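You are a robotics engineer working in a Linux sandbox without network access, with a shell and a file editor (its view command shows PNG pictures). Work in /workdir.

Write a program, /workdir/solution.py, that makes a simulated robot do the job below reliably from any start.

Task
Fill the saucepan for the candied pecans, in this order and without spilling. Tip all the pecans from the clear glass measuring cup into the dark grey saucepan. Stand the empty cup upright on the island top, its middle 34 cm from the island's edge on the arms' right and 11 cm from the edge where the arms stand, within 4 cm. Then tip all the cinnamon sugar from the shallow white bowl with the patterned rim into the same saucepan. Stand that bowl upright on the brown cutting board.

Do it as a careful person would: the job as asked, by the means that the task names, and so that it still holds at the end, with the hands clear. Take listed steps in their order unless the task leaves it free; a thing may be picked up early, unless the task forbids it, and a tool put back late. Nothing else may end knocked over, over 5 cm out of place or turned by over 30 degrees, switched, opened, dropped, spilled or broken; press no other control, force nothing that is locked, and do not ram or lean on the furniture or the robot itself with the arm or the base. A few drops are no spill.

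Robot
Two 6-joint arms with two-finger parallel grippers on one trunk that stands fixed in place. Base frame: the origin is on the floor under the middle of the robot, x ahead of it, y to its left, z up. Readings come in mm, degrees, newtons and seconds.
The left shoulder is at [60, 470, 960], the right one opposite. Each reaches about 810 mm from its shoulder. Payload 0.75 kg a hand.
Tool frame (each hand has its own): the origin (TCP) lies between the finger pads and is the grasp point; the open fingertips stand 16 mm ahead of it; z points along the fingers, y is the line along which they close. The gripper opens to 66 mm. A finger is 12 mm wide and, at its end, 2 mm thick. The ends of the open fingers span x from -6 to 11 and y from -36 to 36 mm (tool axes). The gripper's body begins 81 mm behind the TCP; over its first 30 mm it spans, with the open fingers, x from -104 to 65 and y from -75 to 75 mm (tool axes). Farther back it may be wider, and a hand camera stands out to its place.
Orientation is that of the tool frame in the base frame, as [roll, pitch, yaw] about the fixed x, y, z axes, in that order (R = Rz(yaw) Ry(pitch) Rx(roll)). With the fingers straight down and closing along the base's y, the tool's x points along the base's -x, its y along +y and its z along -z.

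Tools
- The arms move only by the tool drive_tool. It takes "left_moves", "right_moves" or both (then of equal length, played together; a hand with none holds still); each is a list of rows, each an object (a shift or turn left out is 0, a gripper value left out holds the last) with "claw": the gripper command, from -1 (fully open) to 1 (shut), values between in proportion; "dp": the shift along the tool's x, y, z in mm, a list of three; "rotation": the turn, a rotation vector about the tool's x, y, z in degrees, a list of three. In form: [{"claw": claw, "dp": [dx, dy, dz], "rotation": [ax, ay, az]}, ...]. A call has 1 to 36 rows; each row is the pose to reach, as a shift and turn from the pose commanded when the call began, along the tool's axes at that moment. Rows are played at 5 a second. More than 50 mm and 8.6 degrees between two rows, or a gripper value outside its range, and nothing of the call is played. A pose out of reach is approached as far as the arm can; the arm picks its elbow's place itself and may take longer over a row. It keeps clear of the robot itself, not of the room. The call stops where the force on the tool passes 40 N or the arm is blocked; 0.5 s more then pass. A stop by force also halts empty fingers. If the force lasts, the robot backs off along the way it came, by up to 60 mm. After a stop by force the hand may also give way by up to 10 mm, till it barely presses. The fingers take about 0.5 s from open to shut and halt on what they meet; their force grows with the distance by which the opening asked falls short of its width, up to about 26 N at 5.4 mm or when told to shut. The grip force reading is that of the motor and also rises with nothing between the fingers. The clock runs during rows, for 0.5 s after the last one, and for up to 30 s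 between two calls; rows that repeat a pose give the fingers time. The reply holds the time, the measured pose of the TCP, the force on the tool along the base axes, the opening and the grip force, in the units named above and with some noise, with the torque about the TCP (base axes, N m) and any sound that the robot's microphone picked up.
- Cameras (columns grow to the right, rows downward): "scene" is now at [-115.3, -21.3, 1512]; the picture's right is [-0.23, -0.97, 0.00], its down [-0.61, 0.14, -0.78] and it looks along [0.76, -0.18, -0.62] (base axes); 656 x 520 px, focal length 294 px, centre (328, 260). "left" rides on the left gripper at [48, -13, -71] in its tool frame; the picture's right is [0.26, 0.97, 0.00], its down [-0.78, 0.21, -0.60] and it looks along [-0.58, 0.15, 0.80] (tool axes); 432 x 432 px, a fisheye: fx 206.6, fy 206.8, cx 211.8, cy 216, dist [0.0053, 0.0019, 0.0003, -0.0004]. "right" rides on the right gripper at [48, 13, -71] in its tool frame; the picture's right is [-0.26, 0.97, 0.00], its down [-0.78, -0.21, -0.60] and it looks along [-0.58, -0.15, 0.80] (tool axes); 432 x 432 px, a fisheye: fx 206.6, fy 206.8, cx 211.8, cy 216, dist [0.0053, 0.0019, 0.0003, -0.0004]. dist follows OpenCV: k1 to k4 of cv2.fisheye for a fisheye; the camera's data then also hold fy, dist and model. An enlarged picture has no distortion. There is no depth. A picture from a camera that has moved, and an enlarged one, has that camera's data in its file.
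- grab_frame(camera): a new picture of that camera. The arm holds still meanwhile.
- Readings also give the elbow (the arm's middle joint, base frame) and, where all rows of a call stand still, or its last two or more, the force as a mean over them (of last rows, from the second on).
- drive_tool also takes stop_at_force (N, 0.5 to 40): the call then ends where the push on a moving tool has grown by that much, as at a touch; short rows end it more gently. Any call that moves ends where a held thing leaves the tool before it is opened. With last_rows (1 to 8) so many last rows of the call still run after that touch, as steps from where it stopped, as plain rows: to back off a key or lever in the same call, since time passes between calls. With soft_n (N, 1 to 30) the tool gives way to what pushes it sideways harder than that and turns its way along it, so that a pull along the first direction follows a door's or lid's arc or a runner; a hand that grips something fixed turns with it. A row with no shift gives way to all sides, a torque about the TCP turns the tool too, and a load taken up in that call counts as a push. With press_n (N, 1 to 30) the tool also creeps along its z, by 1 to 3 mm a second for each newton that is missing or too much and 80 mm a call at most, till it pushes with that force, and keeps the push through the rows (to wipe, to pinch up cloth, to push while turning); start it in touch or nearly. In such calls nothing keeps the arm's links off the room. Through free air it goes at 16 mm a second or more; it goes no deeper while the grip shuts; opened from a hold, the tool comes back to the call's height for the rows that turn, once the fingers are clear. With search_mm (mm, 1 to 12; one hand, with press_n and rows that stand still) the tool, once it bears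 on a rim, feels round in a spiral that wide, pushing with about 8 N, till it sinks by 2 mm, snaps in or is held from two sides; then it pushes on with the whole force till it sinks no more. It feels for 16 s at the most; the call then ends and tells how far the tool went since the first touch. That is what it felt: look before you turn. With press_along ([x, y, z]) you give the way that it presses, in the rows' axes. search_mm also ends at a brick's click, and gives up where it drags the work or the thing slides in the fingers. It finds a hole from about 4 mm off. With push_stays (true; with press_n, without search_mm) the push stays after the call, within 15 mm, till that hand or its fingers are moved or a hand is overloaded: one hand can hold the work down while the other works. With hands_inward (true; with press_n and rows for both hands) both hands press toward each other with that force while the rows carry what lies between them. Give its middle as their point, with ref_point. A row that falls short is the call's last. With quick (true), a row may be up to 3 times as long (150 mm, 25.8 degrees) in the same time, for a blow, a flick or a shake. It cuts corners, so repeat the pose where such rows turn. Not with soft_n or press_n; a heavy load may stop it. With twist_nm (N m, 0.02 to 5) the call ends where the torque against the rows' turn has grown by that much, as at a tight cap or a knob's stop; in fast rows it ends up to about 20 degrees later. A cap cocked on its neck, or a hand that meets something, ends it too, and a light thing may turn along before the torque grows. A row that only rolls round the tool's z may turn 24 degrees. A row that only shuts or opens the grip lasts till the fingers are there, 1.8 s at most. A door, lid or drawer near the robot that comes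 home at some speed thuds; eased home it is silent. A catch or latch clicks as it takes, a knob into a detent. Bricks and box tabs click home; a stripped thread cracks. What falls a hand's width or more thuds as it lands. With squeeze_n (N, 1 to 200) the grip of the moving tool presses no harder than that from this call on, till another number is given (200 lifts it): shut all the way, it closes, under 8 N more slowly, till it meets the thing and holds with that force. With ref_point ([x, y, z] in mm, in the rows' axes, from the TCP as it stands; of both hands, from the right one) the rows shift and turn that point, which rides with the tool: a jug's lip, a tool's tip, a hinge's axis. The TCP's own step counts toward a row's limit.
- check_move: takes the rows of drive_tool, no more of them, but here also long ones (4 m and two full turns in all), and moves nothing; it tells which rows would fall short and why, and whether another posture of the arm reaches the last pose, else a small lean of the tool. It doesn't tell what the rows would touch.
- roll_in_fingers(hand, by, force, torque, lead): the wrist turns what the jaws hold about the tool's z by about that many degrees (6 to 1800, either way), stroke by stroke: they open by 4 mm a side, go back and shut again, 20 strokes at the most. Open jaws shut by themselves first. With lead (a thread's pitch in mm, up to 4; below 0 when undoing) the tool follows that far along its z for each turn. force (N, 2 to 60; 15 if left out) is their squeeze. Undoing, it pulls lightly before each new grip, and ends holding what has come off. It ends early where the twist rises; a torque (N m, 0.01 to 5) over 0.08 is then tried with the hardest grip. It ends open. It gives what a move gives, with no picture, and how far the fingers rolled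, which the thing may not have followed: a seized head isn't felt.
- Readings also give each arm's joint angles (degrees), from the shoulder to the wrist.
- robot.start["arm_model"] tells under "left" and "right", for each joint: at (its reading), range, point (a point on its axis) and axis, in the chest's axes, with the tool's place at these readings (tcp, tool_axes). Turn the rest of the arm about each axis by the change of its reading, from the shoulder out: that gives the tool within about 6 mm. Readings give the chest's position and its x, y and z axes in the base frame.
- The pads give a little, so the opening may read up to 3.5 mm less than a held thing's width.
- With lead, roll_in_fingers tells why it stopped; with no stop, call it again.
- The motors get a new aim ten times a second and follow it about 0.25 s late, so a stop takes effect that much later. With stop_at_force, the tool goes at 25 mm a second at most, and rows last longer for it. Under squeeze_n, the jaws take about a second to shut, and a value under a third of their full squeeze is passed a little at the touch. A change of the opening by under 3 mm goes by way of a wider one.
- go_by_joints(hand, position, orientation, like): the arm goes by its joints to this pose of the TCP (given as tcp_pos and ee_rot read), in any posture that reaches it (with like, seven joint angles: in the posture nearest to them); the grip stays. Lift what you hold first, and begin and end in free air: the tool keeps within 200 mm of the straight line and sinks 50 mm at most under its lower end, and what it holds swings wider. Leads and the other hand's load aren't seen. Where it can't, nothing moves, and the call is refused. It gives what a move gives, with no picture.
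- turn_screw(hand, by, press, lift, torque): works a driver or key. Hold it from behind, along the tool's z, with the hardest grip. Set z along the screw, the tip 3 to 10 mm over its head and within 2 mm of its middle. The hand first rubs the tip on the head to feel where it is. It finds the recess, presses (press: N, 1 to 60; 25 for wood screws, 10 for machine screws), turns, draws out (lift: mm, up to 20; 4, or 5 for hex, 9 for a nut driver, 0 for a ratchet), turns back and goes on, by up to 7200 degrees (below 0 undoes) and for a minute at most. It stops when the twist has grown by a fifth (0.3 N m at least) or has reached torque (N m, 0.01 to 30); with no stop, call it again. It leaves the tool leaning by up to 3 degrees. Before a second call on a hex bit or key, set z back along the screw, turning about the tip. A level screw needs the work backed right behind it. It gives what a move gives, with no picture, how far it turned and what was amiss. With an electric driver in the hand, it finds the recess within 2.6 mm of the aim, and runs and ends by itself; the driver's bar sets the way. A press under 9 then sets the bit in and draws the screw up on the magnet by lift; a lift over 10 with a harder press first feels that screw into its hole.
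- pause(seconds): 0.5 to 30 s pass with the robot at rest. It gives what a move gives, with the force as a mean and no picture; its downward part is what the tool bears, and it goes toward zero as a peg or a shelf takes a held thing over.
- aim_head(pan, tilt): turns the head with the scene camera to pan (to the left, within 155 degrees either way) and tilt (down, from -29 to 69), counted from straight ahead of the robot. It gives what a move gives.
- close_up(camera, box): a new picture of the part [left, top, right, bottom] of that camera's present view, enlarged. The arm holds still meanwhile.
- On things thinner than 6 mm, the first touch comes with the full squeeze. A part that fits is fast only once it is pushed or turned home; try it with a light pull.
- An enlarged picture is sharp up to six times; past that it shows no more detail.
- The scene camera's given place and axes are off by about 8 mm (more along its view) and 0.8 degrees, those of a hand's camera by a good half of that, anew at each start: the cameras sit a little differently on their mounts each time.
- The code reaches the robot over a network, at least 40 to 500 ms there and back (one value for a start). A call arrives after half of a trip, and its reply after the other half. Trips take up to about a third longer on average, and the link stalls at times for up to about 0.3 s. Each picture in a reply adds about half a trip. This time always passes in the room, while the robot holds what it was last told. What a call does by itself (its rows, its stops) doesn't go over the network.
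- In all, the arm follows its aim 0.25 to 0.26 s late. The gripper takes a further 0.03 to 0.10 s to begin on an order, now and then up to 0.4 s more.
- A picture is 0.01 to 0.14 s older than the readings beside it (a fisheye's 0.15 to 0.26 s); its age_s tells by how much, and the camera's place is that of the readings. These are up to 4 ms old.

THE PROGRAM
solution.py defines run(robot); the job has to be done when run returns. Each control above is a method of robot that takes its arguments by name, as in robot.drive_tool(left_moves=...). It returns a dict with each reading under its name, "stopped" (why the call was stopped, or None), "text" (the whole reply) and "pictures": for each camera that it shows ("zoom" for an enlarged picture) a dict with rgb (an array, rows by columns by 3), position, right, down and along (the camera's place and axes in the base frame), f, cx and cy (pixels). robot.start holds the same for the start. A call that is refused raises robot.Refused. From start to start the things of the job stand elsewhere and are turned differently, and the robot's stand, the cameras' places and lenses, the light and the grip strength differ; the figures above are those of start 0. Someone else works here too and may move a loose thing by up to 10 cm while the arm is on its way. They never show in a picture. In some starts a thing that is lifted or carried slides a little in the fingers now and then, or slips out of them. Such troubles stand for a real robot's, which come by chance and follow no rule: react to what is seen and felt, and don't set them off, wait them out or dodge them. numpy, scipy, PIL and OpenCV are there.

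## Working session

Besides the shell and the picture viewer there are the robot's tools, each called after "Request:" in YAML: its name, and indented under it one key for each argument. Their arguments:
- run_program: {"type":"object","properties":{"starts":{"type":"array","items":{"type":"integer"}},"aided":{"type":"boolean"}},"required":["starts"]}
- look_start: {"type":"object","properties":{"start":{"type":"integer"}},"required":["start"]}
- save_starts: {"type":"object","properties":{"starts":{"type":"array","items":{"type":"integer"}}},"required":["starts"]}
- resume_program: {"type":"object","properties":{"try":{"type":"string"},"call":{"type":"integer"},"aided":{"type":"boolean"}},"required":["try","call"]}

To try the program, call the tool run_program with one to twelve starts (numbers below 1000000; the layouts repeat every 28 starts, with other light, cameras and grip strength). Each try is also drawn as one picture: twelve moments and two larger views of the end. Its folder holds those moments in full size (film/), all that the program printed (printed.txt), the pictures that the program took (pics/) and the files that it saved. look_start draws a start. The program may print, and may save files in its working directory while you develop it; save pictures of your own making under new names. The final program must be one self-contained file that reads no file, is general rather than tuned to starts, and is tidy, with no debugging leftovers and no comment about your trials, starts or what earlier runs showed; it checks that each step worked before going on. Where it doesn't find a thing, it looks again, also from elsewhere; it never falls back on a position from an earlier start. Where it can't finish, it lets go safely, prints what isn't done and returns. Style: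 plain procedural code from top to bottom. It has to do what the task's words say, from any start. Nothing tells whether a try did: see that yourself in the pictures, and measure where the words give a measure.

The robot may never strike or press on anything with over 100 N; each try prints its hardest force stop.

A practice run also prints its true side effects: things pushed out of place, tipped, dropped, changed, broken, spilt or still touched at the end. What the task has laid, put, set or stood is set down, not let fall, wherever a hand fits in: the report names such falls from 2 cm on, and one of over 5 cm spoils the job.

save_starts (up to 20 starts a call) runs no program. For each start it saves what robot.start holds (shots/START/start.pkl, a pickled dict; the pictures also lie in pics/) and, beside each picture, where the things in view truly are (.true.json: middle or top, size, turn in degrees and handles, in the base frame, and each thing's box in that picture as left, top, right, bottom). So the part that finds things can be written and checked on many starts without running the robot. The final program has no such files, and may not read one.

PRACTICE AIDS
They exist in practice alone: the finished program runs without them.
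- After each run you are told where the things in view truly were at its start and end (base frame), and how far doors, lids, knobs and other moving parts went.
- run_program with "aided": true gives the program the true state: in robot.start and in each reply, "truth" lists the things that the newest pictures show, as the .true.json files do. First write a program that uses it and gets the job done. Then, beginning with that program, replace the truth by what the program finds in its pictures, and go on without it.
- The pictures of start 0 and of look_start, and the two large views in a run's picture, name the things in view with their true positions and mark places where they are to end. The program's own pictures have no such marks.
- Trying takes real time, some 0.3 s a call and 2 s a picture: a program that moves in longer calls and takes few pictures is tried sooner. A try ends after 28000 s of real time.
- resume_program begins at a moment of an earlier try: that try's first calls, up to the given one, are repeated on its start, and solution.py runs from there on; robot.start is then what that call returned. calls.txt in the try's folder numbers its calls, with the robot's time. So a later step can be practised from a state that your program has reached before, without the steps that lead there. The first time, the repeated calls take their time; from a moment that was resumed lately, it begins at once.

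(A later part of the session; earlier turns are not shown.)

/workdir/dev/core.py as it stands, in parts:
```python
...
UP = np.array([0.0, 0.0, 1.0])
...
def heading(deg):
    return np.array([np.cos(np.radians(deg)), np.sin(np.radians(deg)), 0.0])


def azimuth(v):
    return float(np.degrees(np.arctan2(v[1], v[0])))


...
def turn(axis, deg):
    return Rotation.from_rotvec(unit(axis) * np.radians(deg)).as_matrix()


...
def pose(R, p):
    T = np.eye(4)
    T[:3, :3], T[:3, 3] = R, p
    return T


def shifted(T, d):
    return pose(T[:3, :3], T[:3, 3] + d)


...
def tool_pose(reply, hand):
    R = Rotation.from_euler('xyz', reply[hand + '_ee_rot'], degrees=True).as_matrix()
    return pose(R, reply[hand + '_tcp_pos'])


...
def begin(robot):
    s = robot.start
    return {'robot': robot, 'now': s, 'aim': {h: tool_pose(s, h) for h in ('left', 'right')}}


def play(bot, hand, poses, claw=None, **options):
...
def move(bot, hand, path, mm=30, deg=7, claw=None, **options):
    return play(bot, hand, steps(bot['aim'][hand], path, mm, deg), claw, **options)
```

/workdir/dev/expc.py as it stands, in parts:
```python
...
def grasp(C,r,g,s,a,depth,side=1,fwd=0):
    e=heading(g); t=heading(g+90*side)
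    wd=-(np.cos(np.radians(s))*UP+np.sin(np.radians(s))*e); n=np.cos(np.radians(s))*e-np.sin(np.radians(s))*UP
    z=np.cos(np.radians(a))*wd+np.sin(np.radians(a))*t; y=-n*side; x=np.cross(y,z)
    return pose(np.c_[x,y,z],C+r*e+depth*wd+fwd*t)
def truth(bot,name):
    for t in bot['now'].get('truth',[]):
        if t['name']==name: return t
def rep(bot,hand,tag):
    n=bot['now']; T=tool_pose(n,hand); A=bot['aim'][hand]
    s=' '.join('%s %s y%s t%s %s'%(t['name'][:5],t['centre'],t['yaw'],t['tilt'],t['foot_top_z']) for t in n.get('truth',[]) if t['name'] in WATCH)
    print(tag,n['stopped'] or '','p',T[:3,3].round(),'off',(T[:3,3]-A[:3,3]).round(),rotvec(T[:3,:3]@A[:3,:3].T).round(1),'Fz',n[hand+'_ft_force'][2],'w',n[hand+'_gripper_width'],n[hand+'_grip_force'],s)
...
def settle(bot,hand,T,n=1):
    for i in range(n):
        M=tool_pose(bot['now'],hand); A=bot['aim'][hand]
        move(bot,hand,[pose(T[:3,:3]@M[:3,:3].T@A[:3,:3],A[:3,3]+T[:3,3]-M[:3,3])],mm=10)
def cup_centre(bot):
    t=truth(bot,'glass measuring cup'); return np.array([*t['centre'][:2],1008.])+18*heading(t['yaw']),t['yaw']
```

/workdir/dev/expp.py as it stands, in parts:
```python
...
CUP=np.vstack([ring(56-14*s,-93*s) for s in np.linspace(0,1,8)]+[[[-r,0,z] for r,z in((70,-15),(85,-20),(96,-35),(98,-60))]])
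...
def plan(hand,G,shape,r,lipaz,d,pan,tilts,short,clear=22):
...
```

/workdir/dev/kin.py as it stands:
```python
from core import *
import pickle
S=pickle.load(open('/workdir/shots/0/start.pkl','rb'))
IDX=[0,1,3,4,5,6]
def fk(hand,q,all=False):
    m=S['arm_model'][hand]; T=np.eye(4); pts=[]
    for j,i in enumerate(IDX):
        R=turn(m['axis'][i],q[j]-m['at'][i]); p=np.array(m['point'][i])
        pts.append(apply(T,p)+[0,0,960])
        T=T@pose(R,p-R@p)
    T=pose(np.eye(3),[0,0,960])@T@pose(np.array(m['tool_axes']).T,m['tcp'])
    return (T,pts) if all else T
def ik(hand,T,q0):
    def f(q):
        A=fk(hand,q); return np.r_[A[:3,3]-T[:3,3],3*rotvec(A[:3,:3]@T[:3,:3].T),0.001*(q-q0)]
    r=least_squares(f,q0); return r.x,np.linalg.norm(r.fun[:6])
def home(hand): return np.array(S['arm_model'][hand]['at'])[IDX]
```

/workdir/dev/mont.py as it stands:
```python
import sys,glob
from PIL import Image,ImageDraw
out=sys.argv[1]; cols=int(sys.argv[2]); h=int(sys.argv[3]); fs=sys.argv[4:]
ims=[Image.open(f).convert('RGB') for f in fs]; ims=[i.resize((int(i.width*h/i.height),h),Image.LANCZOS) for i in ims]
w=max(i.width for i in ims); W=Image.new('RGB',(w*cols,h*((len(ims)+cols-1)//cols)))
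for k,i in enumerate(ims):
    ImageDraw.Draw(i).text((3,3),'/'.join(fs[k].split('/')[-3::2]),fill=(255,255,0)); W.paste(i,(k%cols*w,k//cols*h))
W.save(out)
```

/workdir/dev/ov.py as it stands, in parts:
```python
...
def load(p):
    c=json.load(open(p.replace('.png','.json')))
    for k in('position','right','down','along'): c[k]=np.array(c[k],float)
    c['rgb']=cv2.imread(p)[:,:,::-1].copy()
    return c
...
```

View /workdir/dev/m.png

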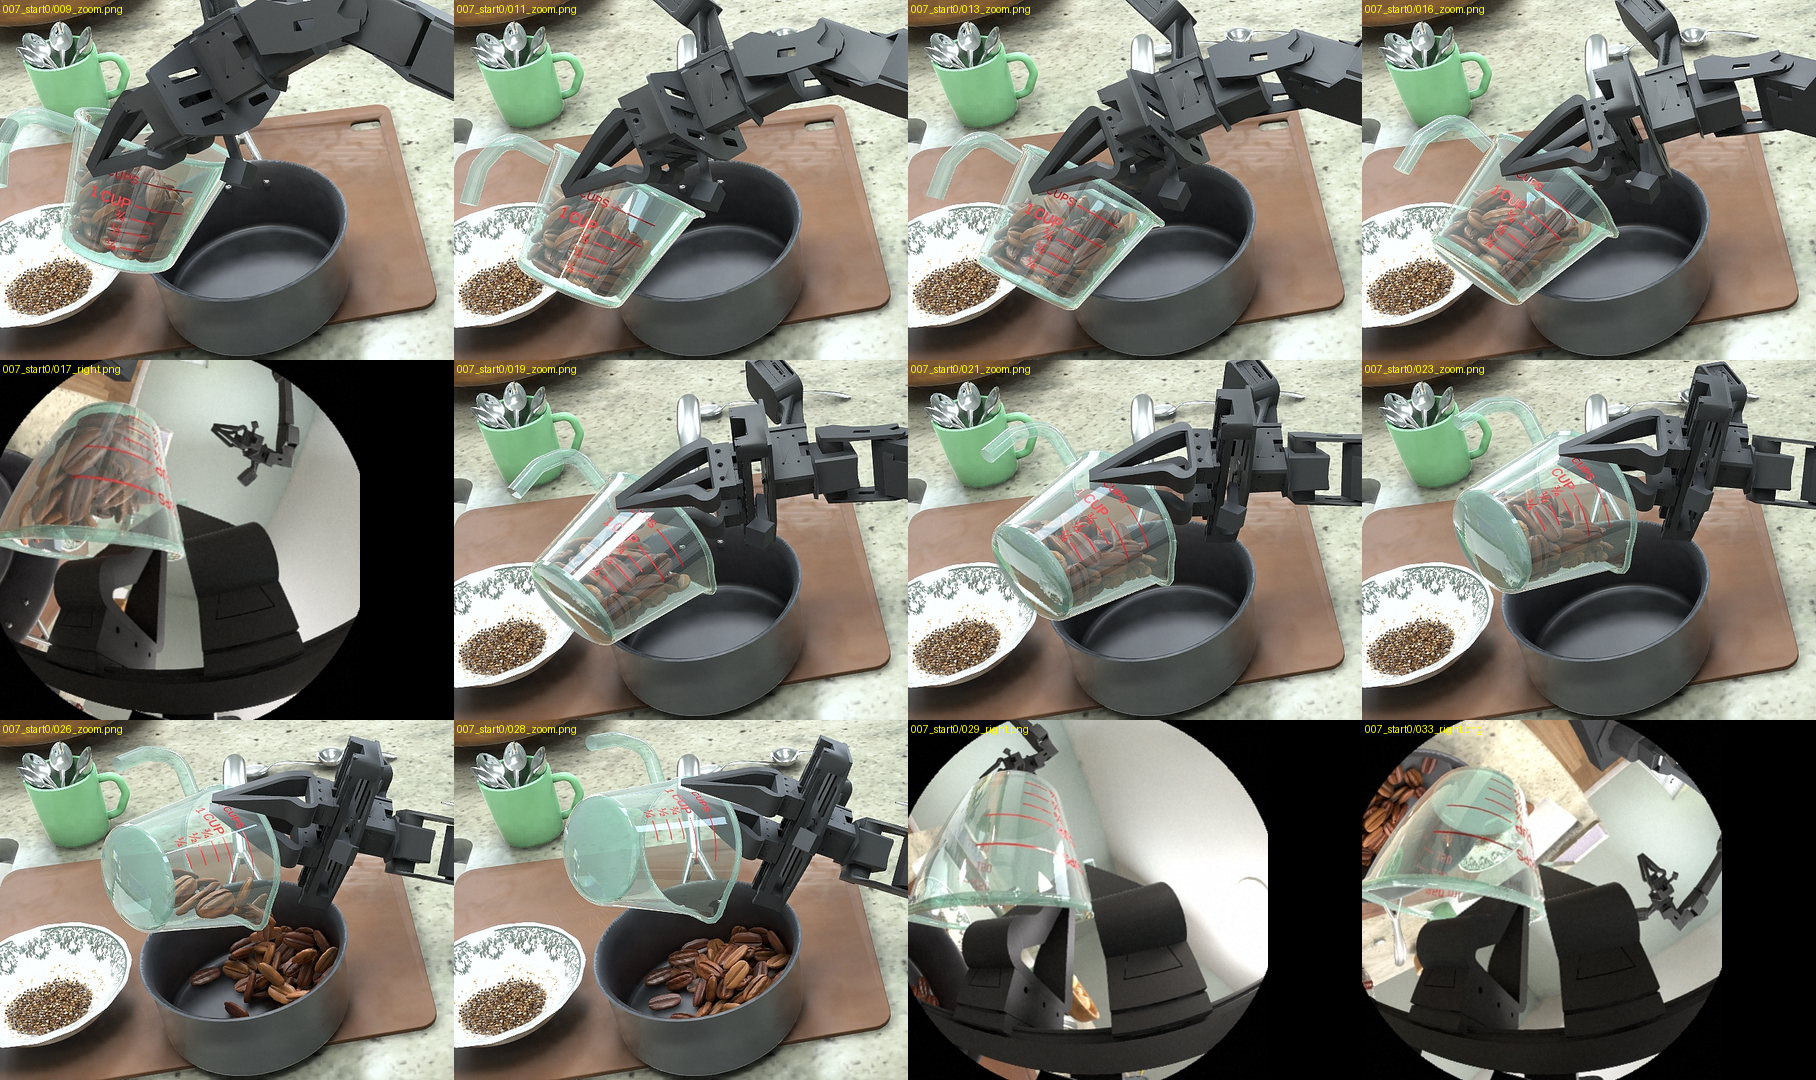

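```bash
cd /workdir; cat > dev/exp4.py <<'EOF'
import pickle
LOG=[]
def log(bot,h,tag):
    n=bot['now']; LOG.append((tag,n['time_s'],bot['aim'][h].copy(),tool_pose(n,h),n[h+'_joint angles'],n[h+'_ft_force'],n['stopped'],truth(bot,'glass measuring cup')))
    pickle.dump(LOG,open('log.pkl','wb'))
def run(robot):
    bot=begin(robot); bot['scene']=robot.start['pictures']['scene']
    h='right'
    C,yaw=cup_centre(bot)
    t=truth(bot,'saucepan'); pan=np.array([t['centre'][0]-88.5,t['centre'][1],1006.])
    G=grasp(C,53,yaw-115,8,45,14,-1,5)
    def wait(n=2):
        for i in range(n): bot['now']=robot.pause(seconds=2); log(bot,h,'pause')
    move(bot,h,[shifted(G,[0,0,100])],claw=-0.3); log(bot,h,'above'); wait()
    for z in (150,200,150,100,60,100):
        move(bot,h,[shifted(G,[0,0,z])],mm=15); log(bot,h,'z%d'%z); wait(1)
    move(bot,h,[shifted(G,[0,0,4])],mm=15); settle(bot,h,G); log(bot,h,'at')
    play(bot,h,[bot['aim'][h]]*3,claw=1); log(bot,h,'shut')
    A0=bot['aim'][h]
    move(bot,h,[shifted(A0,[0,0,140])],mm=15); log(bot,h,'lift'); wait(4)
    for z in (190,140,100,140):
        move(bot,h,[shifted(A0,[0,0,z])],mm=15); log(bot,h,'z%d'%z); wait(1)
    G0=grasp(np.zeros(3),53,-115,8,45,14,-1,5)
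    al=azimuth(pan-[60,-470,0])
    tilts=(20,35,50,60,70,80,90)
    p=plan(h,G0,CUP,55,65-20,al-95,pan+[-30,-50,0],tilts,15,75)
    for th,(T,up) in zip(tilts,p):
        move(bot,h,[T],mm=15,deg=3); log(bot,h,'tilt %d'%th); wait(1)
    for th,(T,up) in list(zip(tilts,p))[::-1][1:]:
        move(bot,h,[T],mm=15,deg=3); log(bot,h,'tilt %d'%th)
EOF
cat dev/core.py dev/expc.py dev/expp.py dev/exp4.py > solution.py
cat > dev/showlog.py <<'EOF'
from kin import *
import sys
np.set_printoptions(suppress=True,linewidth=200)
h=sys.argv[2] if len(sys.argv)>2 else 'right'
for tag,t,A,T,q,F,st,tr in pickle.load(open(sys.argv[1],'rb')):
    q=np.array(q)[IDX]; qa,e=ik(h,A,q)
    print('%-8s'%tag,t,'q',q.round(),'dq',(q-qa).round(1),'off',(T[:3,3]-A[:3,3]).round(),'F',np.round(F),tr and tr['tilt'],'STOP' if st else '')
EOF
```

```text
(no output)
```

Request:
run_program:
  starts: [0]
  aided: true

```text
start 0: the program ran to its end; ended at 106 s after 51 calls; force stops 0; side effects: measuring cup is still touched; picture: runs/008_start0/film.png
truly, at the start (base frame, mm): glass measuring cup middle [484.0, -179.0, 961.0], turned -75.0 degrees; saucepan middle [548.0, 47.0, 988.0], turned 0.0 degrees; island top middle [940.0, 427.0, 898.0], turned 90.0 degrees; patterned bowl middle [494.0, 235.0, 946.0], turned 91.0 degrees
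truly, at the end (base frame, mm): glass measuring cup middle [365.0, 80.0, 1124.0], turned -84.0 degrees; saucepan middle [548.0, 47.0, 988.0], turned 0.0 degrees; island top middle [940.0, 427.0, 898.0], turned 90.0 degrees; patterned bowl middle [494.0, 235.0, 946.0], turned 91.0 degrees; cutting board middle [572.0, 106.0, 918.0], turned 89.0 degrees
truly, parts that move: island top drawer slides from 0 (shut) to 390 (open) mm: 0 at the start, 0 to 0 on the way, 0 at the end
```

```bash
cd /workdir/dev; ls ../runs/008_start0; python3 showlog.py $(find ../runs/008_start0 -name log.pkl)
```

```text
calls.txt
film
film.png
log.pkl
pics
printed.txt
solution.py
above    3.4 q [ 24.   2.  93.  38.  58. -71.] dq [-0.2 -0.3  0.2 -1.1  0.4  0.7] off [-1. -4. -2.] F [-13.  -7.  -5.] 0 
pause    6.0 q [ 24.   2.  93.  38.  58. -71.] dq [-0.1 -0.1  0.  -0.9  0.4  0.6] off [ 0. -4. -2.] F [-11.  -6.  -3.] 0 
pause    8.6 q [ 24.   2.  93.  38.  58. -71.] dq [-0.1 -0.  -0.1 -0.9  0.3  0.6] off [ 1. -3. -2.] F [-9. -5. -2.] 0 
z150     9.9 q [ 24.   2.  83.  35.  65. -65.] dq [-0.  -0.   0.3 -0.7 -0.1  0.3] off [ 0. -2. -3.] F [-12.  -5.  -9.] 0 
pause    12.5 q [ 24.   2.  83.  35.  65. -65.] dq [-0.  -0.   0.1 -0.7  0.   0.3] off [ 1. -2. -2.] F [-10.  -5.  -9.] 0 
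z200     13.9 q [ 24.   3.  72.  33.  74. -59.] dq [ 0.1 -0.5  0.6 -0.6 -0.1  0.1] off [-1. -2. -1.] F [-15.  -7. -12.] 0 
pause    16.5 q [ 24.   3.  72.  33.  74. -59.] dq [ 0.1 -0.3  0.4 -0.6 -0.   0.1] off [-1. -2. -1.] F [-14.  -6. -12.] 0 
z150     17.9 q [ 24.   3.  82.  34.  66. -65.] dq [ 0.1  1.5 -0.8 -1.1  0.3  0.7] off [ 5.  0. -9.] F [13.  4.  8.] 0 
pause    20.5 q [ 24.   3.  82.  34.  66. -65.] dq [ 0.2  1.5 -0.6 -1.   0.2  0.7] off [ 5.  1. -9.] F [11.  4.  6.] 0 
z100     21.9 q [ 24.   3.  92.  38.  58. -71.] dq [ 0.2  1.4 -0.7 -1.1  0.3  0.9] off [ 4.  0. -9.] F [14.  5.  5.] 0 
pause    24.5 q [ 24.   3.  92.  38.  58. -71.] dq [ 0.2  1.4 -0.5 -1.   0.2  0.8] off [  4.   0. -10.] F [11.  6.  4.] 0 
z60      25.6 q [ 24.   3.  98.  41.  52. -77.] dq [ 0.2  0.2 -0.7 -1.1  0.3  1. ] off [ 2. -0.  1.] F [4. 1. 5.] 0 
pause    28.2 q [ 24.   3.  99.  41.  52. -77.] dq [ 0.2  0.3 -0.5 -1.1  0.1  0.9] off [ 2. -0. -1.] F [4. 0. 5.] 0 
z100     29.4 q [ 25.   3.  94.  38.  57. -72.] dq [ 0.4  1.4  0.7 -0.7 -0.5  0.4] off [  1.   1. -17.] F [ 0.  1. -8.] 0 
pause    32.0 q [ 25.   3.  93.  38.  57. -71.] dq [ 0.4  1.3  0.5 -0.8 -0.4  0.6] off [  1.   1. -15.] F [ 1. -0. -7.] 0 
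at       34.9 q [ 24.   6. 106.  49.  45. -89.] dq [ 0.4 -0.6 -0.6 -1.2  0.4  0.9] off [-1.  1.  6.] F [1. 0. 6.] 0 
shut     36.3 q [ 24.   6. 107.  50.  44. -89.] dq [ 0.2 -0.5 -0.4 -0.5  0.1  0.7] off [1. 0. 6.] F [ 5. -0.  8.] 1 
lift     39.0 q [ 24.   4.  87.  36.  63. -67.] dq [ 0.2  2.6  1.1 -0.9 -0.3  0.5] off [  5.   1. -30.] F [  2.  -0. -14.] 8 
pause    41.5 q [ 24.   4.  87.  36.  63. -67.] dq [ 0.2  2.5  0.7 -1.  -0.   0.6] off [  5.   1. -27.] F [  4.   1. -13.] 8 
pause    44.1 q [ 24.   4.  87.  36.  63. -67.] dq [ 0.3  2.4  0.6 -1.1 -0.   0.6] off [  5.   1. -26.] F [  4.   2. -10.] 7 
pause    46.7 q [ 24.   4.  87.  36.  63. -67.] dq [ 0.3  2.3  0.6 -1.1 -0.   0.6] off [  4.   1. -25.] F [ 4.  3. -9.] 7 
pause    49.3 q [ 24.   4.  86.  36.  64. -67.] dq [ 0.3  2.3  0.5 -1.1  0.1  0.6] off [  4.   1. -24.] F [ 7.  3. -9.] 7 
z190     50.7 q [ 24.   4.  76.  34.  72. -61.] dq [ 0.3  1.1  0.9 -0.8  0.1  0.5] off [  2.   0. -16.] F [-10.  -5. -15.] 7 
pause    53.3 q [ 24.   4.  76.  34.  72. -60.] dq [ 0.3  1.1  0.7 -0.9  0.2  0.6] off [  2.   0. -15.] F [ -8.  -4. -13.] 7 
z140     54.7 q [ 24.   4.  86.  36.  64. -66.] dq [ 0.2  2.2 -0.4 -1.4  0.7  1. ] off [  5.   1. -19.] F [15.  5.  2.] 7 
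pause    57.2 q [ 24.   4.  86.  36.  64. -66.] dq [ 0.2  2.2 -0.2 -1.3  0.6  0.9] off [  5.   0. -20.] F [13.  7.  1.] 7 
z100     58.5 q [ 24.   4.  93.  38.  58. -71.] dq [ 0.2  2.  -0.5 -1.5  0.7  1.4] off [  3.  -0. -17.] F [13.  5. -1.] 7 
pause    61.0 q [ 24.   4.  93.  38.  58. -71.] dq [ 0.2  1.9 -0.3 -1.4  0.5  1.3] off [  3.  -0. -17.] F [10.  3. -0.] 7 
z140     62.2 q [ 24.   4.  87.  36.  63. -67.] dq [ 0.2  2.1  1.  -1.  -0.1  0.5] off [  4.   0. -26.] F [ -2.  -1. -14.] 7 
pause    64.8 q [ 24.   4.  87.  36.  64. -67.] dq [ 0.3  2.   0.7 -1.1  0.1  0.7] off [  4.   1. -23.] F [ -1.  -2. -13.] 7 
tilt 20  69.2 q [58. 21. 54. 16. 57. -6.] dq [ 0.   0.4  1.3 -0.5  0.1  0.1] off [  1.  -0. -15.] F [-13. -22. -20.] 24 
pause    71.8 q [58. 22. 53. 16. 57. -6.] dq [ 0.   0.5  1.1 -0.6  0.1  0.1] off [  2.   0. -15.] F [ -8. -16. -13.] 24 
tilt 35  73.4 q [ 54.  22.  57.  33.  53. -10.] dq [ 0.5  2.8 -0.3 -1.6  0.9  0.6] off [  4.   8. -32.] F [13. 18.  5.] 38 
pause    76.0 q [ 54.  22.  57.  33.  53. -10.] dq [ 0.4  2.8 -0.2 -1.5  0.8  0.6] off [  4.   8. -32.] F [10. 15.  3.] 39 
tilt 50  77.8 q [ 49.  21.  65.  53.  49. -17.] dq [ 0.4  3.8 -0.5 -2.2  0.6  1.1] off [  8.  11. -41.] F [20. 22.  3.] 53 
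pause    80.3 q [ 49.  21.  65.  53.  49. -17.] dq [ 0.4  3.7 -0.3 -2.1  0.6  1.1] off [  7.  11. -40.] F [16. 19.  1.] 53 
tilt 60  81.7 q [ 46.  20.  71.  68.  48. -25.] dq [ 0.4  3.6 -0.4 -2.2 -0.   0.5] off [  8.  11. -39.] F [20. 20. -0.] 63 
pause    84.3 q [ 46.  20.  71.  68.  48. -25.] dq [ 0.3  3.5 -0.2 -2.  -0.   0.4] off [  8.  10. -39.] F [18. 18. -1.] 63 
tilt 70  85.8 q [ 44.  20.  76.  83.  49. -32.] dq [ 0.4  3.1 -0.4 -2.4 -0.4  1. ] off [  6.  10. -35.] F [15. 17. -2.] 73 
pause    88.4 q [ 43.  20.  76.  83.  49. -32.] dq [ 0.2  3.  -0.3 -2.3 -0.2  0.8] off [  7.   9. -34.] F [10. 11. -3.] 73 
tilt 80  89.8 q [ 41.  20.  81.  96.  52. -39.] dq [ 0.4  1.9 -0.7 -2.3 -0.8  0.8] off [  4.   7. -21.] F [ 9.  9. -1.] 82 
pause    92.4 q [ 41.  20.  81.  97.  52. -39.] dq [ 0.3  1.9 -0.5 -2.1 -0.8  0.8] off [  4.   7. -21.] F [ 6.  7. -2.] 79 
tilt 90  93.8 q [ 39.  20.  84. 108.  57. -43.] dq [ 0.2  0.6 -0.6 -2.2 -0.8  0.4] off [ 0.  4. -9.] F [1. 1. 1.] 87 
pause    96.3 q [ 39.  20.  85. 108.  57. -43.] dq [ 0.2  0.7 -0.5 -2.1 -0.7  0.4] off [  1.   4. -10.] F [-1. -1.  2.] 87 
tilt 80  97.7 q [ 41.  20.  82.  98.  53. -40.] dq [-0.1  2.4  1.  -0.8  0.  -0.4] off [  7.   4. -34.] F [ -4.  -4. -12.] 78 
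tilt 70  99.1 q [ 43.  20.  77.  84.  50. -33.] dq [-0.2  3.5  0.6 -1.2  0.1  0.1] off [ 10.   7. -43.] F [  2.   0. -13.] 68 
tilt 60  100.5 q [ 46.  20.  72.  69.  48. -25.] dq [ 0.   3.7  0.6 -1.2  0.3  0.4] off [  9.   9. -45.] F [  4.   1. -14.] 58 
tilt 50  101.9 q [ 49.  20.  66.  54.  49. -18.] dq [-0.   3.2  0.6 -0.9  0.2  0.3] off [  9.   8. -39.] F [ -2.  -2. -14.] 48 
tilt 35  103.7 q [54. 20. 58. 33. 52. -9.] dq [ 0.2  1.3  0.6 -1.3  0.2  0.8] off [  3.   3. -20.] F [-11. -16. -16.] 39 
tilt 20  105.5 q [59. 22. 53. 16. 57. -6.] dq [ 0.1  0.7  0.9 -0.7  0.   0.5] off [  2.   2. -16.] F [-14. -24. -20.] 25 
```

```bash
cd /workdir; cat > dev/exp5.py <<'EOF'
import pickle
LOG=[]
def log(bot,h,tag):
    n=bot['now']; LOG.append((tag,n['time_s'],bot['aim'][h].copy(),tool_pose(n,h),n[h+'_joint angles'],n[h+'_ft_force'],n['stopped'],truth(bot,'glass measuring cup')))
    pickle.dump(LOG,open('log.pkl','wb'))
def run(robot):
    bot=begin(robot); bot['scene']=robot.start['pictures']['scene']
    h='right'
    C,yaw=cup_centre(bot)
    G=grasp(C,53,yaw-115,8,45,14,-1,5)
    move(bot,h,[shifted(G,[0,0,100])],claw=-0.3); log(bot,h,'above')
    move(bot,h,[shifted(G,[0,0,4])],mm=15); settle(bot,h,G); log(bot,h,'at')
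    play(bot,h,[bot['aim'][h]]*3,claw=1); log(bot,h,'shut')
    A0=bot['aim'][h]
    move(bot,h,[shifted(A0,[0,0,220])],mm=15); log(bot,h,'lift')
    R=turn(UP,-25)@G[:3,:3]
    def at(D):
        w=np.array([60,-470,960.])+np.sqrt(D*D-350**2)*heading(45)+[0,0,350]
        return pose(R,w+199.7*R[:,2])
    for D in (530,555,570,580,590,598,590,580,570,555,530):
        move(bot,h,[at(D)],mm=10); log(bot,h,'D%d'%D)
    for mm in (25,4):
      for D in (595,530):
        move(bot,h,[at(D)],mm=mm); log(bot,h,'D%d'%D)
EOF
cat dev/core.py dev/expc.py dev/expp.py dev/exp5.py > solution.py
```

```text
(no output)
```

Request:
run_program:
  starts: [0,1,2]
  aided: true

```text
start 0: the program ran to its end; ended at 35 s after 20 calls; force stops 5, the hardest at 40 N; side effects: measuring cup is still touched; picture: runs/009_start0/film.png
truly, at the start (base frame, mm): glass measuring cup middle [484.0, -179.0, 961.0], turned -75.0 degrees; saucepan middle [548.0, 47.0, 988.0], turned 0.0 degrees; island top middle [940.0, 427.0, 898.0], turned 90.0 degrees; patterned bowl middle [494.0, 235.0, 946.0], turned 91.0 degrees
truly, at the end (base frame, mm): glass measuring cup middle [533.0, -36.0, 1104.0], turned -97.0 degrees; saucepan middle [548.0, 48.0, 988.0], turned 0.0 degrees; island top middle [940.0, 427.0, 898.0], turned 90.0 degrees; patterned bowl middle [494.0, 235.0, 946.0], turned 91.0 degrees; cutting board middle [572.0, 106.0, 918.0], turned 89.0 degrees; sugar spoon middle [656.0, -235.0, 962.0], turned -88.0 degrees; small green bowl middle [656.0, -263.0, 949.0], turned 90.0 degrees; bottle cap middle [767.0, -262.0, 1044.0], turned 98.0 degrees; vanilla bottle middle [767.0, -262.0, 982.0], turned 98.0 degrees; island top drawer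 middle [504.0, -120.0, 752.0], slid to 0.0 (shut 0.0, open 390.0); tasting spoon middle [816.0, 252.0, 971.0], turned -63.0 degrees
truly, parts that move: island top drawer slides from 0 (shut) to 390 (open) mm: 0 at the start, 0 to 0 on the way, 0 at the end

start 1: the program ran to its end; ended at 38 s after 20 calls; force stops 0; side effects: measuring cup tipped; spilled 19 ml or g; something was spilt; picture: runs/009_start1/film.png
truly, at the start (base frame, mm): glass measuring cup middle [484.0, -179.0, 961.0], turned -75.0 degrees; saucepan middle [548.0, 47.0, 988.0], turned 0.0 degrees; island top middle [940.0, 427.0, 898.0], turned 90.0 degrees; patterned bowl middle [505.0, 238.0, 946.0], turned 83.0 degrees
truly, at the end (base frame, mm): glass measuring cup middle [371.0, -162.0, 953.0], turned -85.0 degrees; saucepan middle [548.0, 47.0, 988.0], turned 0.0 degrees; island top middle [940.0, 427.0, 898.0], turned 90.0 degrees; patterned bowl middle [505.0, 238.0, 946.0], turned 83.0 degrees; cutting board middle [572.0, 106.0, 918.0], turned 89.0 degrees; sugar spoon middle [656.0, -235.0, 962.0], turned -88.0 degrees; small green bowl middle [656.0, -263.0, 949.0], turned 90.0 degrees; bottle cap middle [767.0, -262.0, 1044.0], turned 98.0 degrees; island top drawer middle [504.0, -120.0, 752.0], slid to 0.0 (shut 0.0, open 390.0); vanilla bottle middle [767.0, -262.0, 982.0], turned 98.0 degrees
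truly, parts that move: island top drawer slides from 0 (shut) to 390 (open) mm: 0 at the start, 0 to 0 on the way, 0 at the end

start 2: the program ran to its end; ended at 38 s after 20 calls; force stops 7, the hardest at 40 N; side effects: measuring cup is still touched; picture: runs/009_start2/film.png
truly, at the start (base frame, mm): glass measuring cup middle [484.0, -179.0, 961.0], turned -75.0 degrees; saucepan middle [548.0, 47.0, 988.0], turned 0.0 degrees; island top middle [940.0, 427.0, 898.0], turned 90.0 degrees; patterned bowl middle [584.0, 250.0, 946.0], turned 175.0 degrees
truly, at the end (base frame, mm): glass measuring cup middle [530.0, -36.0, 1078.0], turned -97.0 degrees; saucepan middle [548.0, 48.0, 988.0], turned 0.0 degrees; island top middle [940.0, 427.0, 898.0], turned 90.0 degrees; patterned bowl middle [584.0, 250.0, 946.0], turned 175.0 degrees; cutting board middle [572.0, 106.0, 918.0], turned 89.0 degrees; sugar spoon middle [656.0, -235.0, 962.0], turned -88.0 degrees; small green bowl middle [656.0, -263.0, 949.0], turned 90.0 degrees; island top drawer middle [504.0, -120.0, 752.0], slid to 0.0 (shut 0.0, open 390.0); vanilla bottle middle [767.0, -262.0, 982.0], turned 98.0 degrees; tasting spoon middle [816.0, 252.0, 971.0], turned -63.0 degrees
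truly, parts that move: island top drawer slides from 0 (shut) to 390 (open) mm: 0 at the start, 0 to 0 on the way, 0 at the end
```

```bash
cd /workdir/dev; for d in $(ls -d ../runs/* | tail -3); do echo $d; python3 showlog.py $d/log.pkl | cut -c1-150; done
```

```text
../runs/009_start0
above    3.4 q [ 24.   2.  93.  38.  58. -72.] dq [-0.2 -0.3  0.3 -0.9  0.5  0.3] off [-1. -4. -2.] F [-13.  -7.  -5.] 0 
at       6.2 q [ 24.   6. 107.  49.  44. -89.] dq [-0.2 -0.2 -0.4 -0.5  0.2 -0. ] off [ 2. -2.  3.] F [ 2. -0.  7.] 0 
shut     7.6 q [ 24.   6. 107.  49.  44. -89.] dq [-0.3 -0.2 -0.4 -0.5 -0.   0.1] off [ 3. -3.  3.] F [ 1. -3.  6.] 3 
lift     11.2 q [ 25.   5.  67.  32.  77. -56.] dq [ 0.2  0.4  0.5 -0.9  0.2  0.5] off [ 1. -1. -9.] F [-16.  -8. -18.] 6 
D530     14.0 q [ 45.   9.  71.   1.  57. -13.] dq [ 0.3 -0.1  1.5 -0.4  0.4  0.5] off [ -4.  -2. -12.] F [-13. -14. -14.] 5 
D555     15.4 q [ 45.  16.  60.   1.  60. -13.] dq [ 0.3  0.2  1.4 -0.5 -0.   0.5] off [ -2.   1. -13.] F [-17. -16. -18.] 5 
D570     16.4 q [ 45.  22.  52.   1.  62. -13.] dq [ 0.3  0.3  1.4 -0.5 -0.1  0.4] off [ -2.   2. -13.] F [-18. -19. -19.] 5 
D580     17.4 q [ 45.  26.  46.   1.  65. -13.] dq [ 0.3  0.5  1.  -0.4  0.1  0.3] off [ -1.   2. -13.] F [-20. -20. -20.] 5 
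D590     18.4 q [ 45.  30.  38.   1.  68. -13.] dq [ 0.3  0.6  0.9 -0.4  0.1  0.3] off [ -1.   3. -14.] F [-21. -21. -21.] 5 
D598     19.2 q [ 45.  35.  30.   1.  72. -13.] dq [ 0.3  1.2 -0.1 -0.4  0.8  0.2] off [ -0.   4. -13.] F [-22. -21. -21.] 5 
D590     20.3 q [ 45.  35.  36.   1.  69. -13.] dq [-0.  -0.   0.  -0.  -0.  -0.1] off [0. 0. 0.] F [-21. -21. -19.] 5 STOP
D580     21.6 q [ 45.  35.  40.   1.  68. -12.] dq [-0. -0.  0.  0. -0.  0.] off [0. 0. 0.] F [-19. -18. -18.] 6 STOP
D570     23.2 q [ 45.  32.  44.   2.  66. -12.] dq [-0.  -0.1  0.1 -0.1 -0.1 -0. ] off [0. 0. 0.] F [-13. -12. -10.] 7 STOP
D555     25.9 q [ 45.  19.  58.   2.  61. -13.] dq [ 0.2  3.  -1.   0.1  1.   0.4] off [  5.   8. -26.] F [22. 21.  6.] 5 
D530     27.2 q [ 45.  11.  69.   2.  57. -14.] dq [-0.1  2.4 -0.1  0.2  0.2  0.1] off [  6.   6. -23.] F [18. 18.  7.] 5 
D595     28.6 q [ 45.  32.  34.   2.  70. -13.] dq [ 0.  -0.1  0.8  0.2 -0.1 -0. ] off [-1. -0. -4.] F [-20. -22. -22.] 6 
D530     29.7 q [ 45.  31.  44.   2.  65. -13.] dq [-0.1 -0.   0.   0.  -0.  -0. ] off [0. 0. 0.] F [-18. -18. -19.] 6 STOP
D595     33.3 q [ 45.  32.  32.   2.  70. -13.] dq [ 0.   0.2 -1.   0.3  0.8  0.3] off [-1. -0.  4.] F [-14. -12. -14.] 7 
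D530     34.7 q [ 45.  31.  39.   2.  68. -13.] dq [ 0.  -0.   0.1  0.  -0.   0. ] off [0. 0. 0.] F [-21. -22. -21.] 6 STOP
../runs/009_start1
above    3.5 q [ 25.   1.  94.  38.  58. -71.] dq [ 0.3 -0.5  0.8 -0.9 -0.2  0.6] off [-3. -2. -3.] F [-12.  -6.  -4.] 0 
at       6.5 q [ 24.   6. 107.  49.  44. -88.] dq [ 0.4 -0.7 -0.1 -0.8 -0.1  0.7] off [-2.  1.  4.] F [2. 1. 7.] 0 
shut     8.1 q [ 24.   6. 107.  50.  44. -89.] dq [ 0.1 -0.5 -0.1 -0.3 -0.1  0.2] off [-1.  1.  4.] F [-6. -3.  3.] 2 
lift     11.4 q [ 24.   4.  81.  35.  67. -64.] dq [-0.   0.  -0.1  0.   0.1 -0. ] off [0. 0. 0.] F [6. 2. 7.] 80 STOP
D530     14.2 q [ 45.   8.  70.   2.  56. -14.] dq [ 0.  -1.   1.2  0.1 -0.4  0. ] off [-3. -3.  1.] F [-11. -12. -10.] 80 
D555     15.7 q [ 45.  16.  59.   1.  60. -13.] dq [ 0.2 -0.6  0.8 -0.3 -0.2  0.2] off [-2. -1. -0.] F [-13. -15. -12.] 80 
D570     16.8 q [ 45.  21.  52.   1.  62. -13.] dq [ 0.2 -0.5  0.9 -0.4 -0.3  0.2] off [-2. -1. -0.] F [-14. -17. -14.] 80 
D580     17.8 q [ 45.  25.  45.   1.  65. -13.] dq [ 0.2 -0.   0.  -0.3  0.1  0. ] off [-1.  1. -0.] F [-18. -16. -15.] 80 
D590     18.9 q [ 45.  29.  38.   1.  68. -13.] dq [ 0.2 -0.4  0.4 -0.3  0.1  0. ] off [-2. -1.  1.] F [-18. -19. -15.] 80 
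D598     19.7 q [ 45.  33.  30.   1.  71. -13.] dq [ 0.2 -0.5  0.6 -0.3  0.1  0.1] off [-2. -1.  1.] F [-19. -19. -15.] 80 
D590     20.6 q [ 45.  32.  36.   1.  69. -13.] dq [ 0.2  2.6 -1.3 -0.4  0.9  0.2] off [  5.   6. -21.] F [23. 22. 15.] 80 
D580     21.7 q [ 45.  27.  44.   1.  65. -13.] dq [ 0.2  2.2 -0.6 -0.4  0.7  0.3] off [  4.   5. -20.] F [20. 20. 13.] 80 
D570     22.7 q [ 45.  23.  50.   1.  63. -13.] dq [ 0.2  2.1 -0.7 -0.5  0.7  0.5] off [  4.   5. -18.] F [19. 20. 13.] 80 
D555     23.8 q [ 45.  18.  58.   1.  60. -13.] dq [ 0.3  1.9 -0.5 -0.4  0.7  0.4] off [  3.   5. -17.] F [16. 18. 11.] 80 
D530     25.2 q [ 45.  11.  69.   1.  57. -13.] dq [ 0.3  1.8 -0.6 -0.4  0.6  0.3] off [  3.   5. -15.] F [14. 16. 10.] 80 
D595     26.7 q [ 45.  31.  34.   1.  70. -13.] dq [ 0.1 -0.6  0.7 -0.2  0.1 -0. ] off [-2. -2.  2.] F [-17. -18. -14.] 80 
D530     28.2 q [ 45.  10.  69.   1.  57. -13.] dq [ 0.1  1.7 -0.1 -0.4  0.1  0.3] off [  4.   4. -16.] F [14. 14.  9.] 80 
D595     33.0 q [ 45.  32.  34.   1.  70. -13.] dq [ 0.1 -0.5  0.8 -0.2 -0.1 -0.1] off [-1. -1.  0.] F [-19. -19. -16.] 80 
D530     37.9 q [ 45.  11.  68.   1.  57. -13.] dq [ 0.2  1.9 -0.7 -0.5  0.7  0.5] off [  4.   4. -15.] F [15. 15. 11.] 80 
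../runs/009_start2
above    3.5 q [ 24.   1.  94.  38.  58. -72.] dq [-0.  -0.5  0.9 -0.9 -0.1  0.5] off [-2. -4. -5.] F [-13.  -7.  -6.] 0 
at       6.5 q [ 24.   6. 107.  49.  44. -89.] dq [ 0.3 -0.4 -0.3 -1.2 -0.   0.5] off [-0.  0.  3.] F [3. 1. 7.] 0 
shut     8.2 q [ 24.   6. 107.  50.  44. -89.] dq [ 0.1 -0.3 -0.1 -0.5 -0.4  0.3] off [ 1. -1.  3.] F [2. 0. 7.] 1 
lift     11.9 q [ 24.   5.  68.  32.  77. -56.] dq [ 0.3  0.1  1.1 -1.  -0.2  0.8] off [  1.  -0. -10.] F [-17.  -8. -20.] 3 
D530     14.9 q [ 45.   9.  70.   2.  57. -14.] dq [0.  0.3 1.1 0.1 0.7 0.2] off [ -2.  -1. -14.] F [-14. -16. -15.] 4 
D555     16.4 q [ 45.  17.  60.   2.  60. -13.] dq [ 0.2  0.3  1.4 -0.2  0.1  0.4] off [ -1.   0. -14.] F [-17. -17. -20.] 4 
D570     17.5 q [ 45.  22.  52.   2.  62. -13.] dq [ 0.2  0.3  1.6 -0.2 -0.1  0.3] off [ -1.   1. -15.] F [-19. -20. -21.] 4 
D580     18.6 q [ 45.  26.  46.   2.  65. -13.] dq [ 0.2  0.5  1.3 -0.1  0.1  0.3] off [ -1.   1. -15.] F [-21. -22. -23.] 4 
D590     20.2 q [ 45.  30.  39.   1.  68. -13.] dq [-0.  -0.1  0.1 -0.  -0.1 -0.1] off [0. 0. 0.] F [6. 6. 5.] 4 STOP
D598     21.9 q [ 45.  34.  30.   2.  72. -12.] dq [ 0.   0.  -0.1  0.1  0.  -0. ] off [0. 0. 0.] F [5. 5. 5.] 6 STOP
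D590     23.4 q [ 45.  33.  37.   2.  69. -13.] dq [-0.  -0.1  0.2  0.  -0.1 -0. ] off [0. 0. 0.] F [-2. -3. -4.] 5 STOP
D580     24.7 q [ 45.  32.  42.   2.  67. -12.] dq [ 0.  -0.1  0.1 -0.  -0.1  0. ] off [0. 0. 0.] F [-23. -23. -21.] 5 STOP
D570     27.6 q [ 45.  23.  52.   2.  62. -13.] dq [ 0.1  2.1  0.7  0.1 -0.   0.8] off [  4.   6. -27.] F [24. 24. 11.] 6 
D555     28.7 q [ 45.  18.  59.   2.  60. -13.] dq [0.1 2.1 0.6 0.1 0.1 0.7] off [  4.   5. -26.] F [20. 22.  8.] 6 
D530     30.2 q [ 45.  11.  69.   2.  57. -13.] dq [0.  2.1 0.2 0.  0.2 0.7] off [  4.   5. -22.] F [18. 19.  7.] 6 
D595     31.7 q [ 45.  31.  36.   2.  69. -13.] dq [ 0.1 -1.2  3.   0.1 -0.9  0.5] off [-3. -1. -6.] F [-23. -23. -24.] 7 
D530     33.5 q [ 45.  28.  47.   2.  65. -12.] dq [ 0.1  0.   0.  -0.  -0.1  0. ] off [0. 0. 0.] F [-20. -20. -19.] 6 STOP
D595     36.3 q [ 45.  30.  39.   2.  68. -12.] dq [ 0.   0.1 -0.1 -0.   0.  -0.1] off [0. 0. 0.] F [8. 6. 6.] 7 STOP
D530     37.9 q [ 45.  30.  45.   2.  66. -12.] dq [ 0.  0. -0. -0.  0. -0.] off [0. 0. 0.] F [-19. -20. -17.] 6 STOP
```

```bash
cd /workdir/dev; python3 -c "
import pickle
for l in pickle.load(open('../runs/009_start1/log.pkl','rb'))[:5]: print(l[0],l[1],l[3][:3,3],l[6],l[7])
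"; cat ../runs/009_start1/calls.txt | head -8; ls ../runs/009_start1/film; cd ..; python3 dev/mont.py dev/m.png 3 400 $(ls runs/009_start1/film/*.png | sed -n 3,5p)
```

```text
above 3.5 [ 435.8 -184.4 1091.2] None {'name': 'glass measuring cup', 'centre': [484.0, -179.0, 961.0], 'size': [157.0, 110.0, 93.0], 'yaw': -75.0, 'tilt': 0, 'foot_top_z': [915.0, 1008.0], 'handles': [[466.0, -110.0, 973.0]]}
at 6.5 [ 439.  -181.7  994.7] None {'name': 'glass measuring cup', 'centre': [484.0, -179.0, 961.0], 'size': [157.0, 110.0, 93.0], 'yaw': -75.0, 'tilt': 0, 'foot_top_z': [915.0, 1008.0], 'handles': [[466.0, -110.0, 973.0]]}
shut 8.1 [ 440.3 -182.3  994.3] None {'name': 'glass measuring cup', 'centre': [481.0, -175.0, 962.0], 'size': [157.0, 110.0, 93.0], 'yaw': -70.0, 'tilt': 2, 'foot_top_z': [913.0, 1011.0], 'handles': [[456.0, -108.0, 972.0]]}
lift 11.4 [ 444.7 -180.4 1139.6] stopped in row 13 (right hand): the held thing left the tool; the commanded pose is now the measured one {'name': 'glass measuring cup', 'centre': [371.0, -162.0, 953.0], 'size': [157.0, 110.0, 93.0], 'yaw': -85.0, 'tilt': 80, 'foot_top_z': [862.0, 1044.0], 'handles': [[354.0, -99.0, 924.0]]}
D530 14.2 [ 435.6  -87.2 1170.9] None {'name': 'glass measuring cup', 'centre': [371.0, -162.0, 953.0], 'size': [157.0, 110.0, 93.0], 'yaw': -85.0, 'tilt': 80, 'foot_top_z': [862.0, 1044.0], 'handles': [[354.0, -99.0, 924.0]]}
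1 3.5 s drive_tool
2 5.6 s drive_tool
3 6.5 s drive_tool
4 8.1 s drive_tool
5 11.4 s drive_tool
6 14.2 s drive_tool
7 15.7 s drive_tool
8 16.8 s drive_tool
00_0s.png
01_6s.png
02_6s.png
03_11s.png
04_17s.png
05_17s.png
06_23s.png
07_23s.png
08_28s.png
09_38s.png
10_38s.png
11_38s.png
```

View /workdir/dev/m.png

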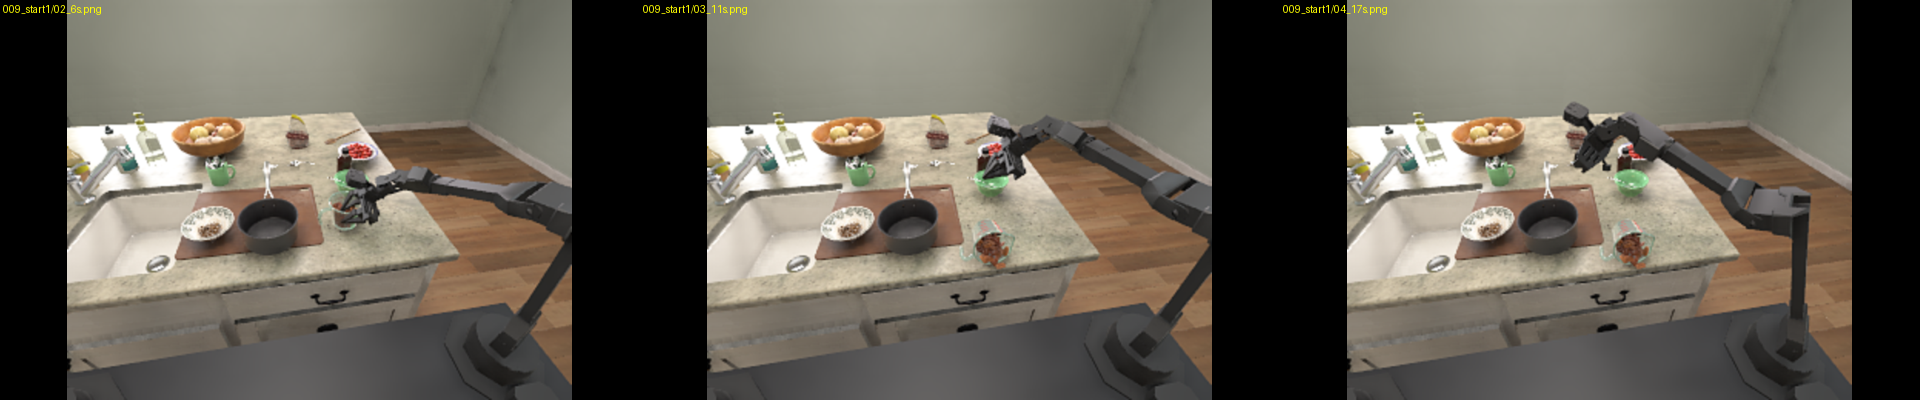

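```bash
cd /workdir; cat > dev/exp6.py <<'EOF'
def run(robot):
    bot=begin(robot); bot['scene']=robot.start['pictures']['scene']
    h='right'
    C,yaw=cup_centre(bot)
    G=grasp(C,53,yaw-115,8,45,14,-1,5)
    move(bot,h,[shifted(G,[0,0,100])],claw=-0.3); rep(bot,h,'above')
    move(bot,h,[shifted(G,[0,0,4])],mm=15); settle(bot,h,G); rep(bot,h,'at')
    play(bot,h,[bot['aim'][h]]*3,claw=1); rep(bot,h,'shut')
    robot.grab_frame(camera=h)
    A0=bot['aim'][h]
    for z in range(30,230,30):
        st=move(bot,h,[shifted(A0,[0,0,z])],mm=15); rep(bot,h,'lift')
        if z==60: robot.grab_frame(camera=h)
        if st: break
EOF
cat dev/core.py dev/expc.py dev/expp.py dev/exp6.py > solution.py
```

```text
(no output)
```

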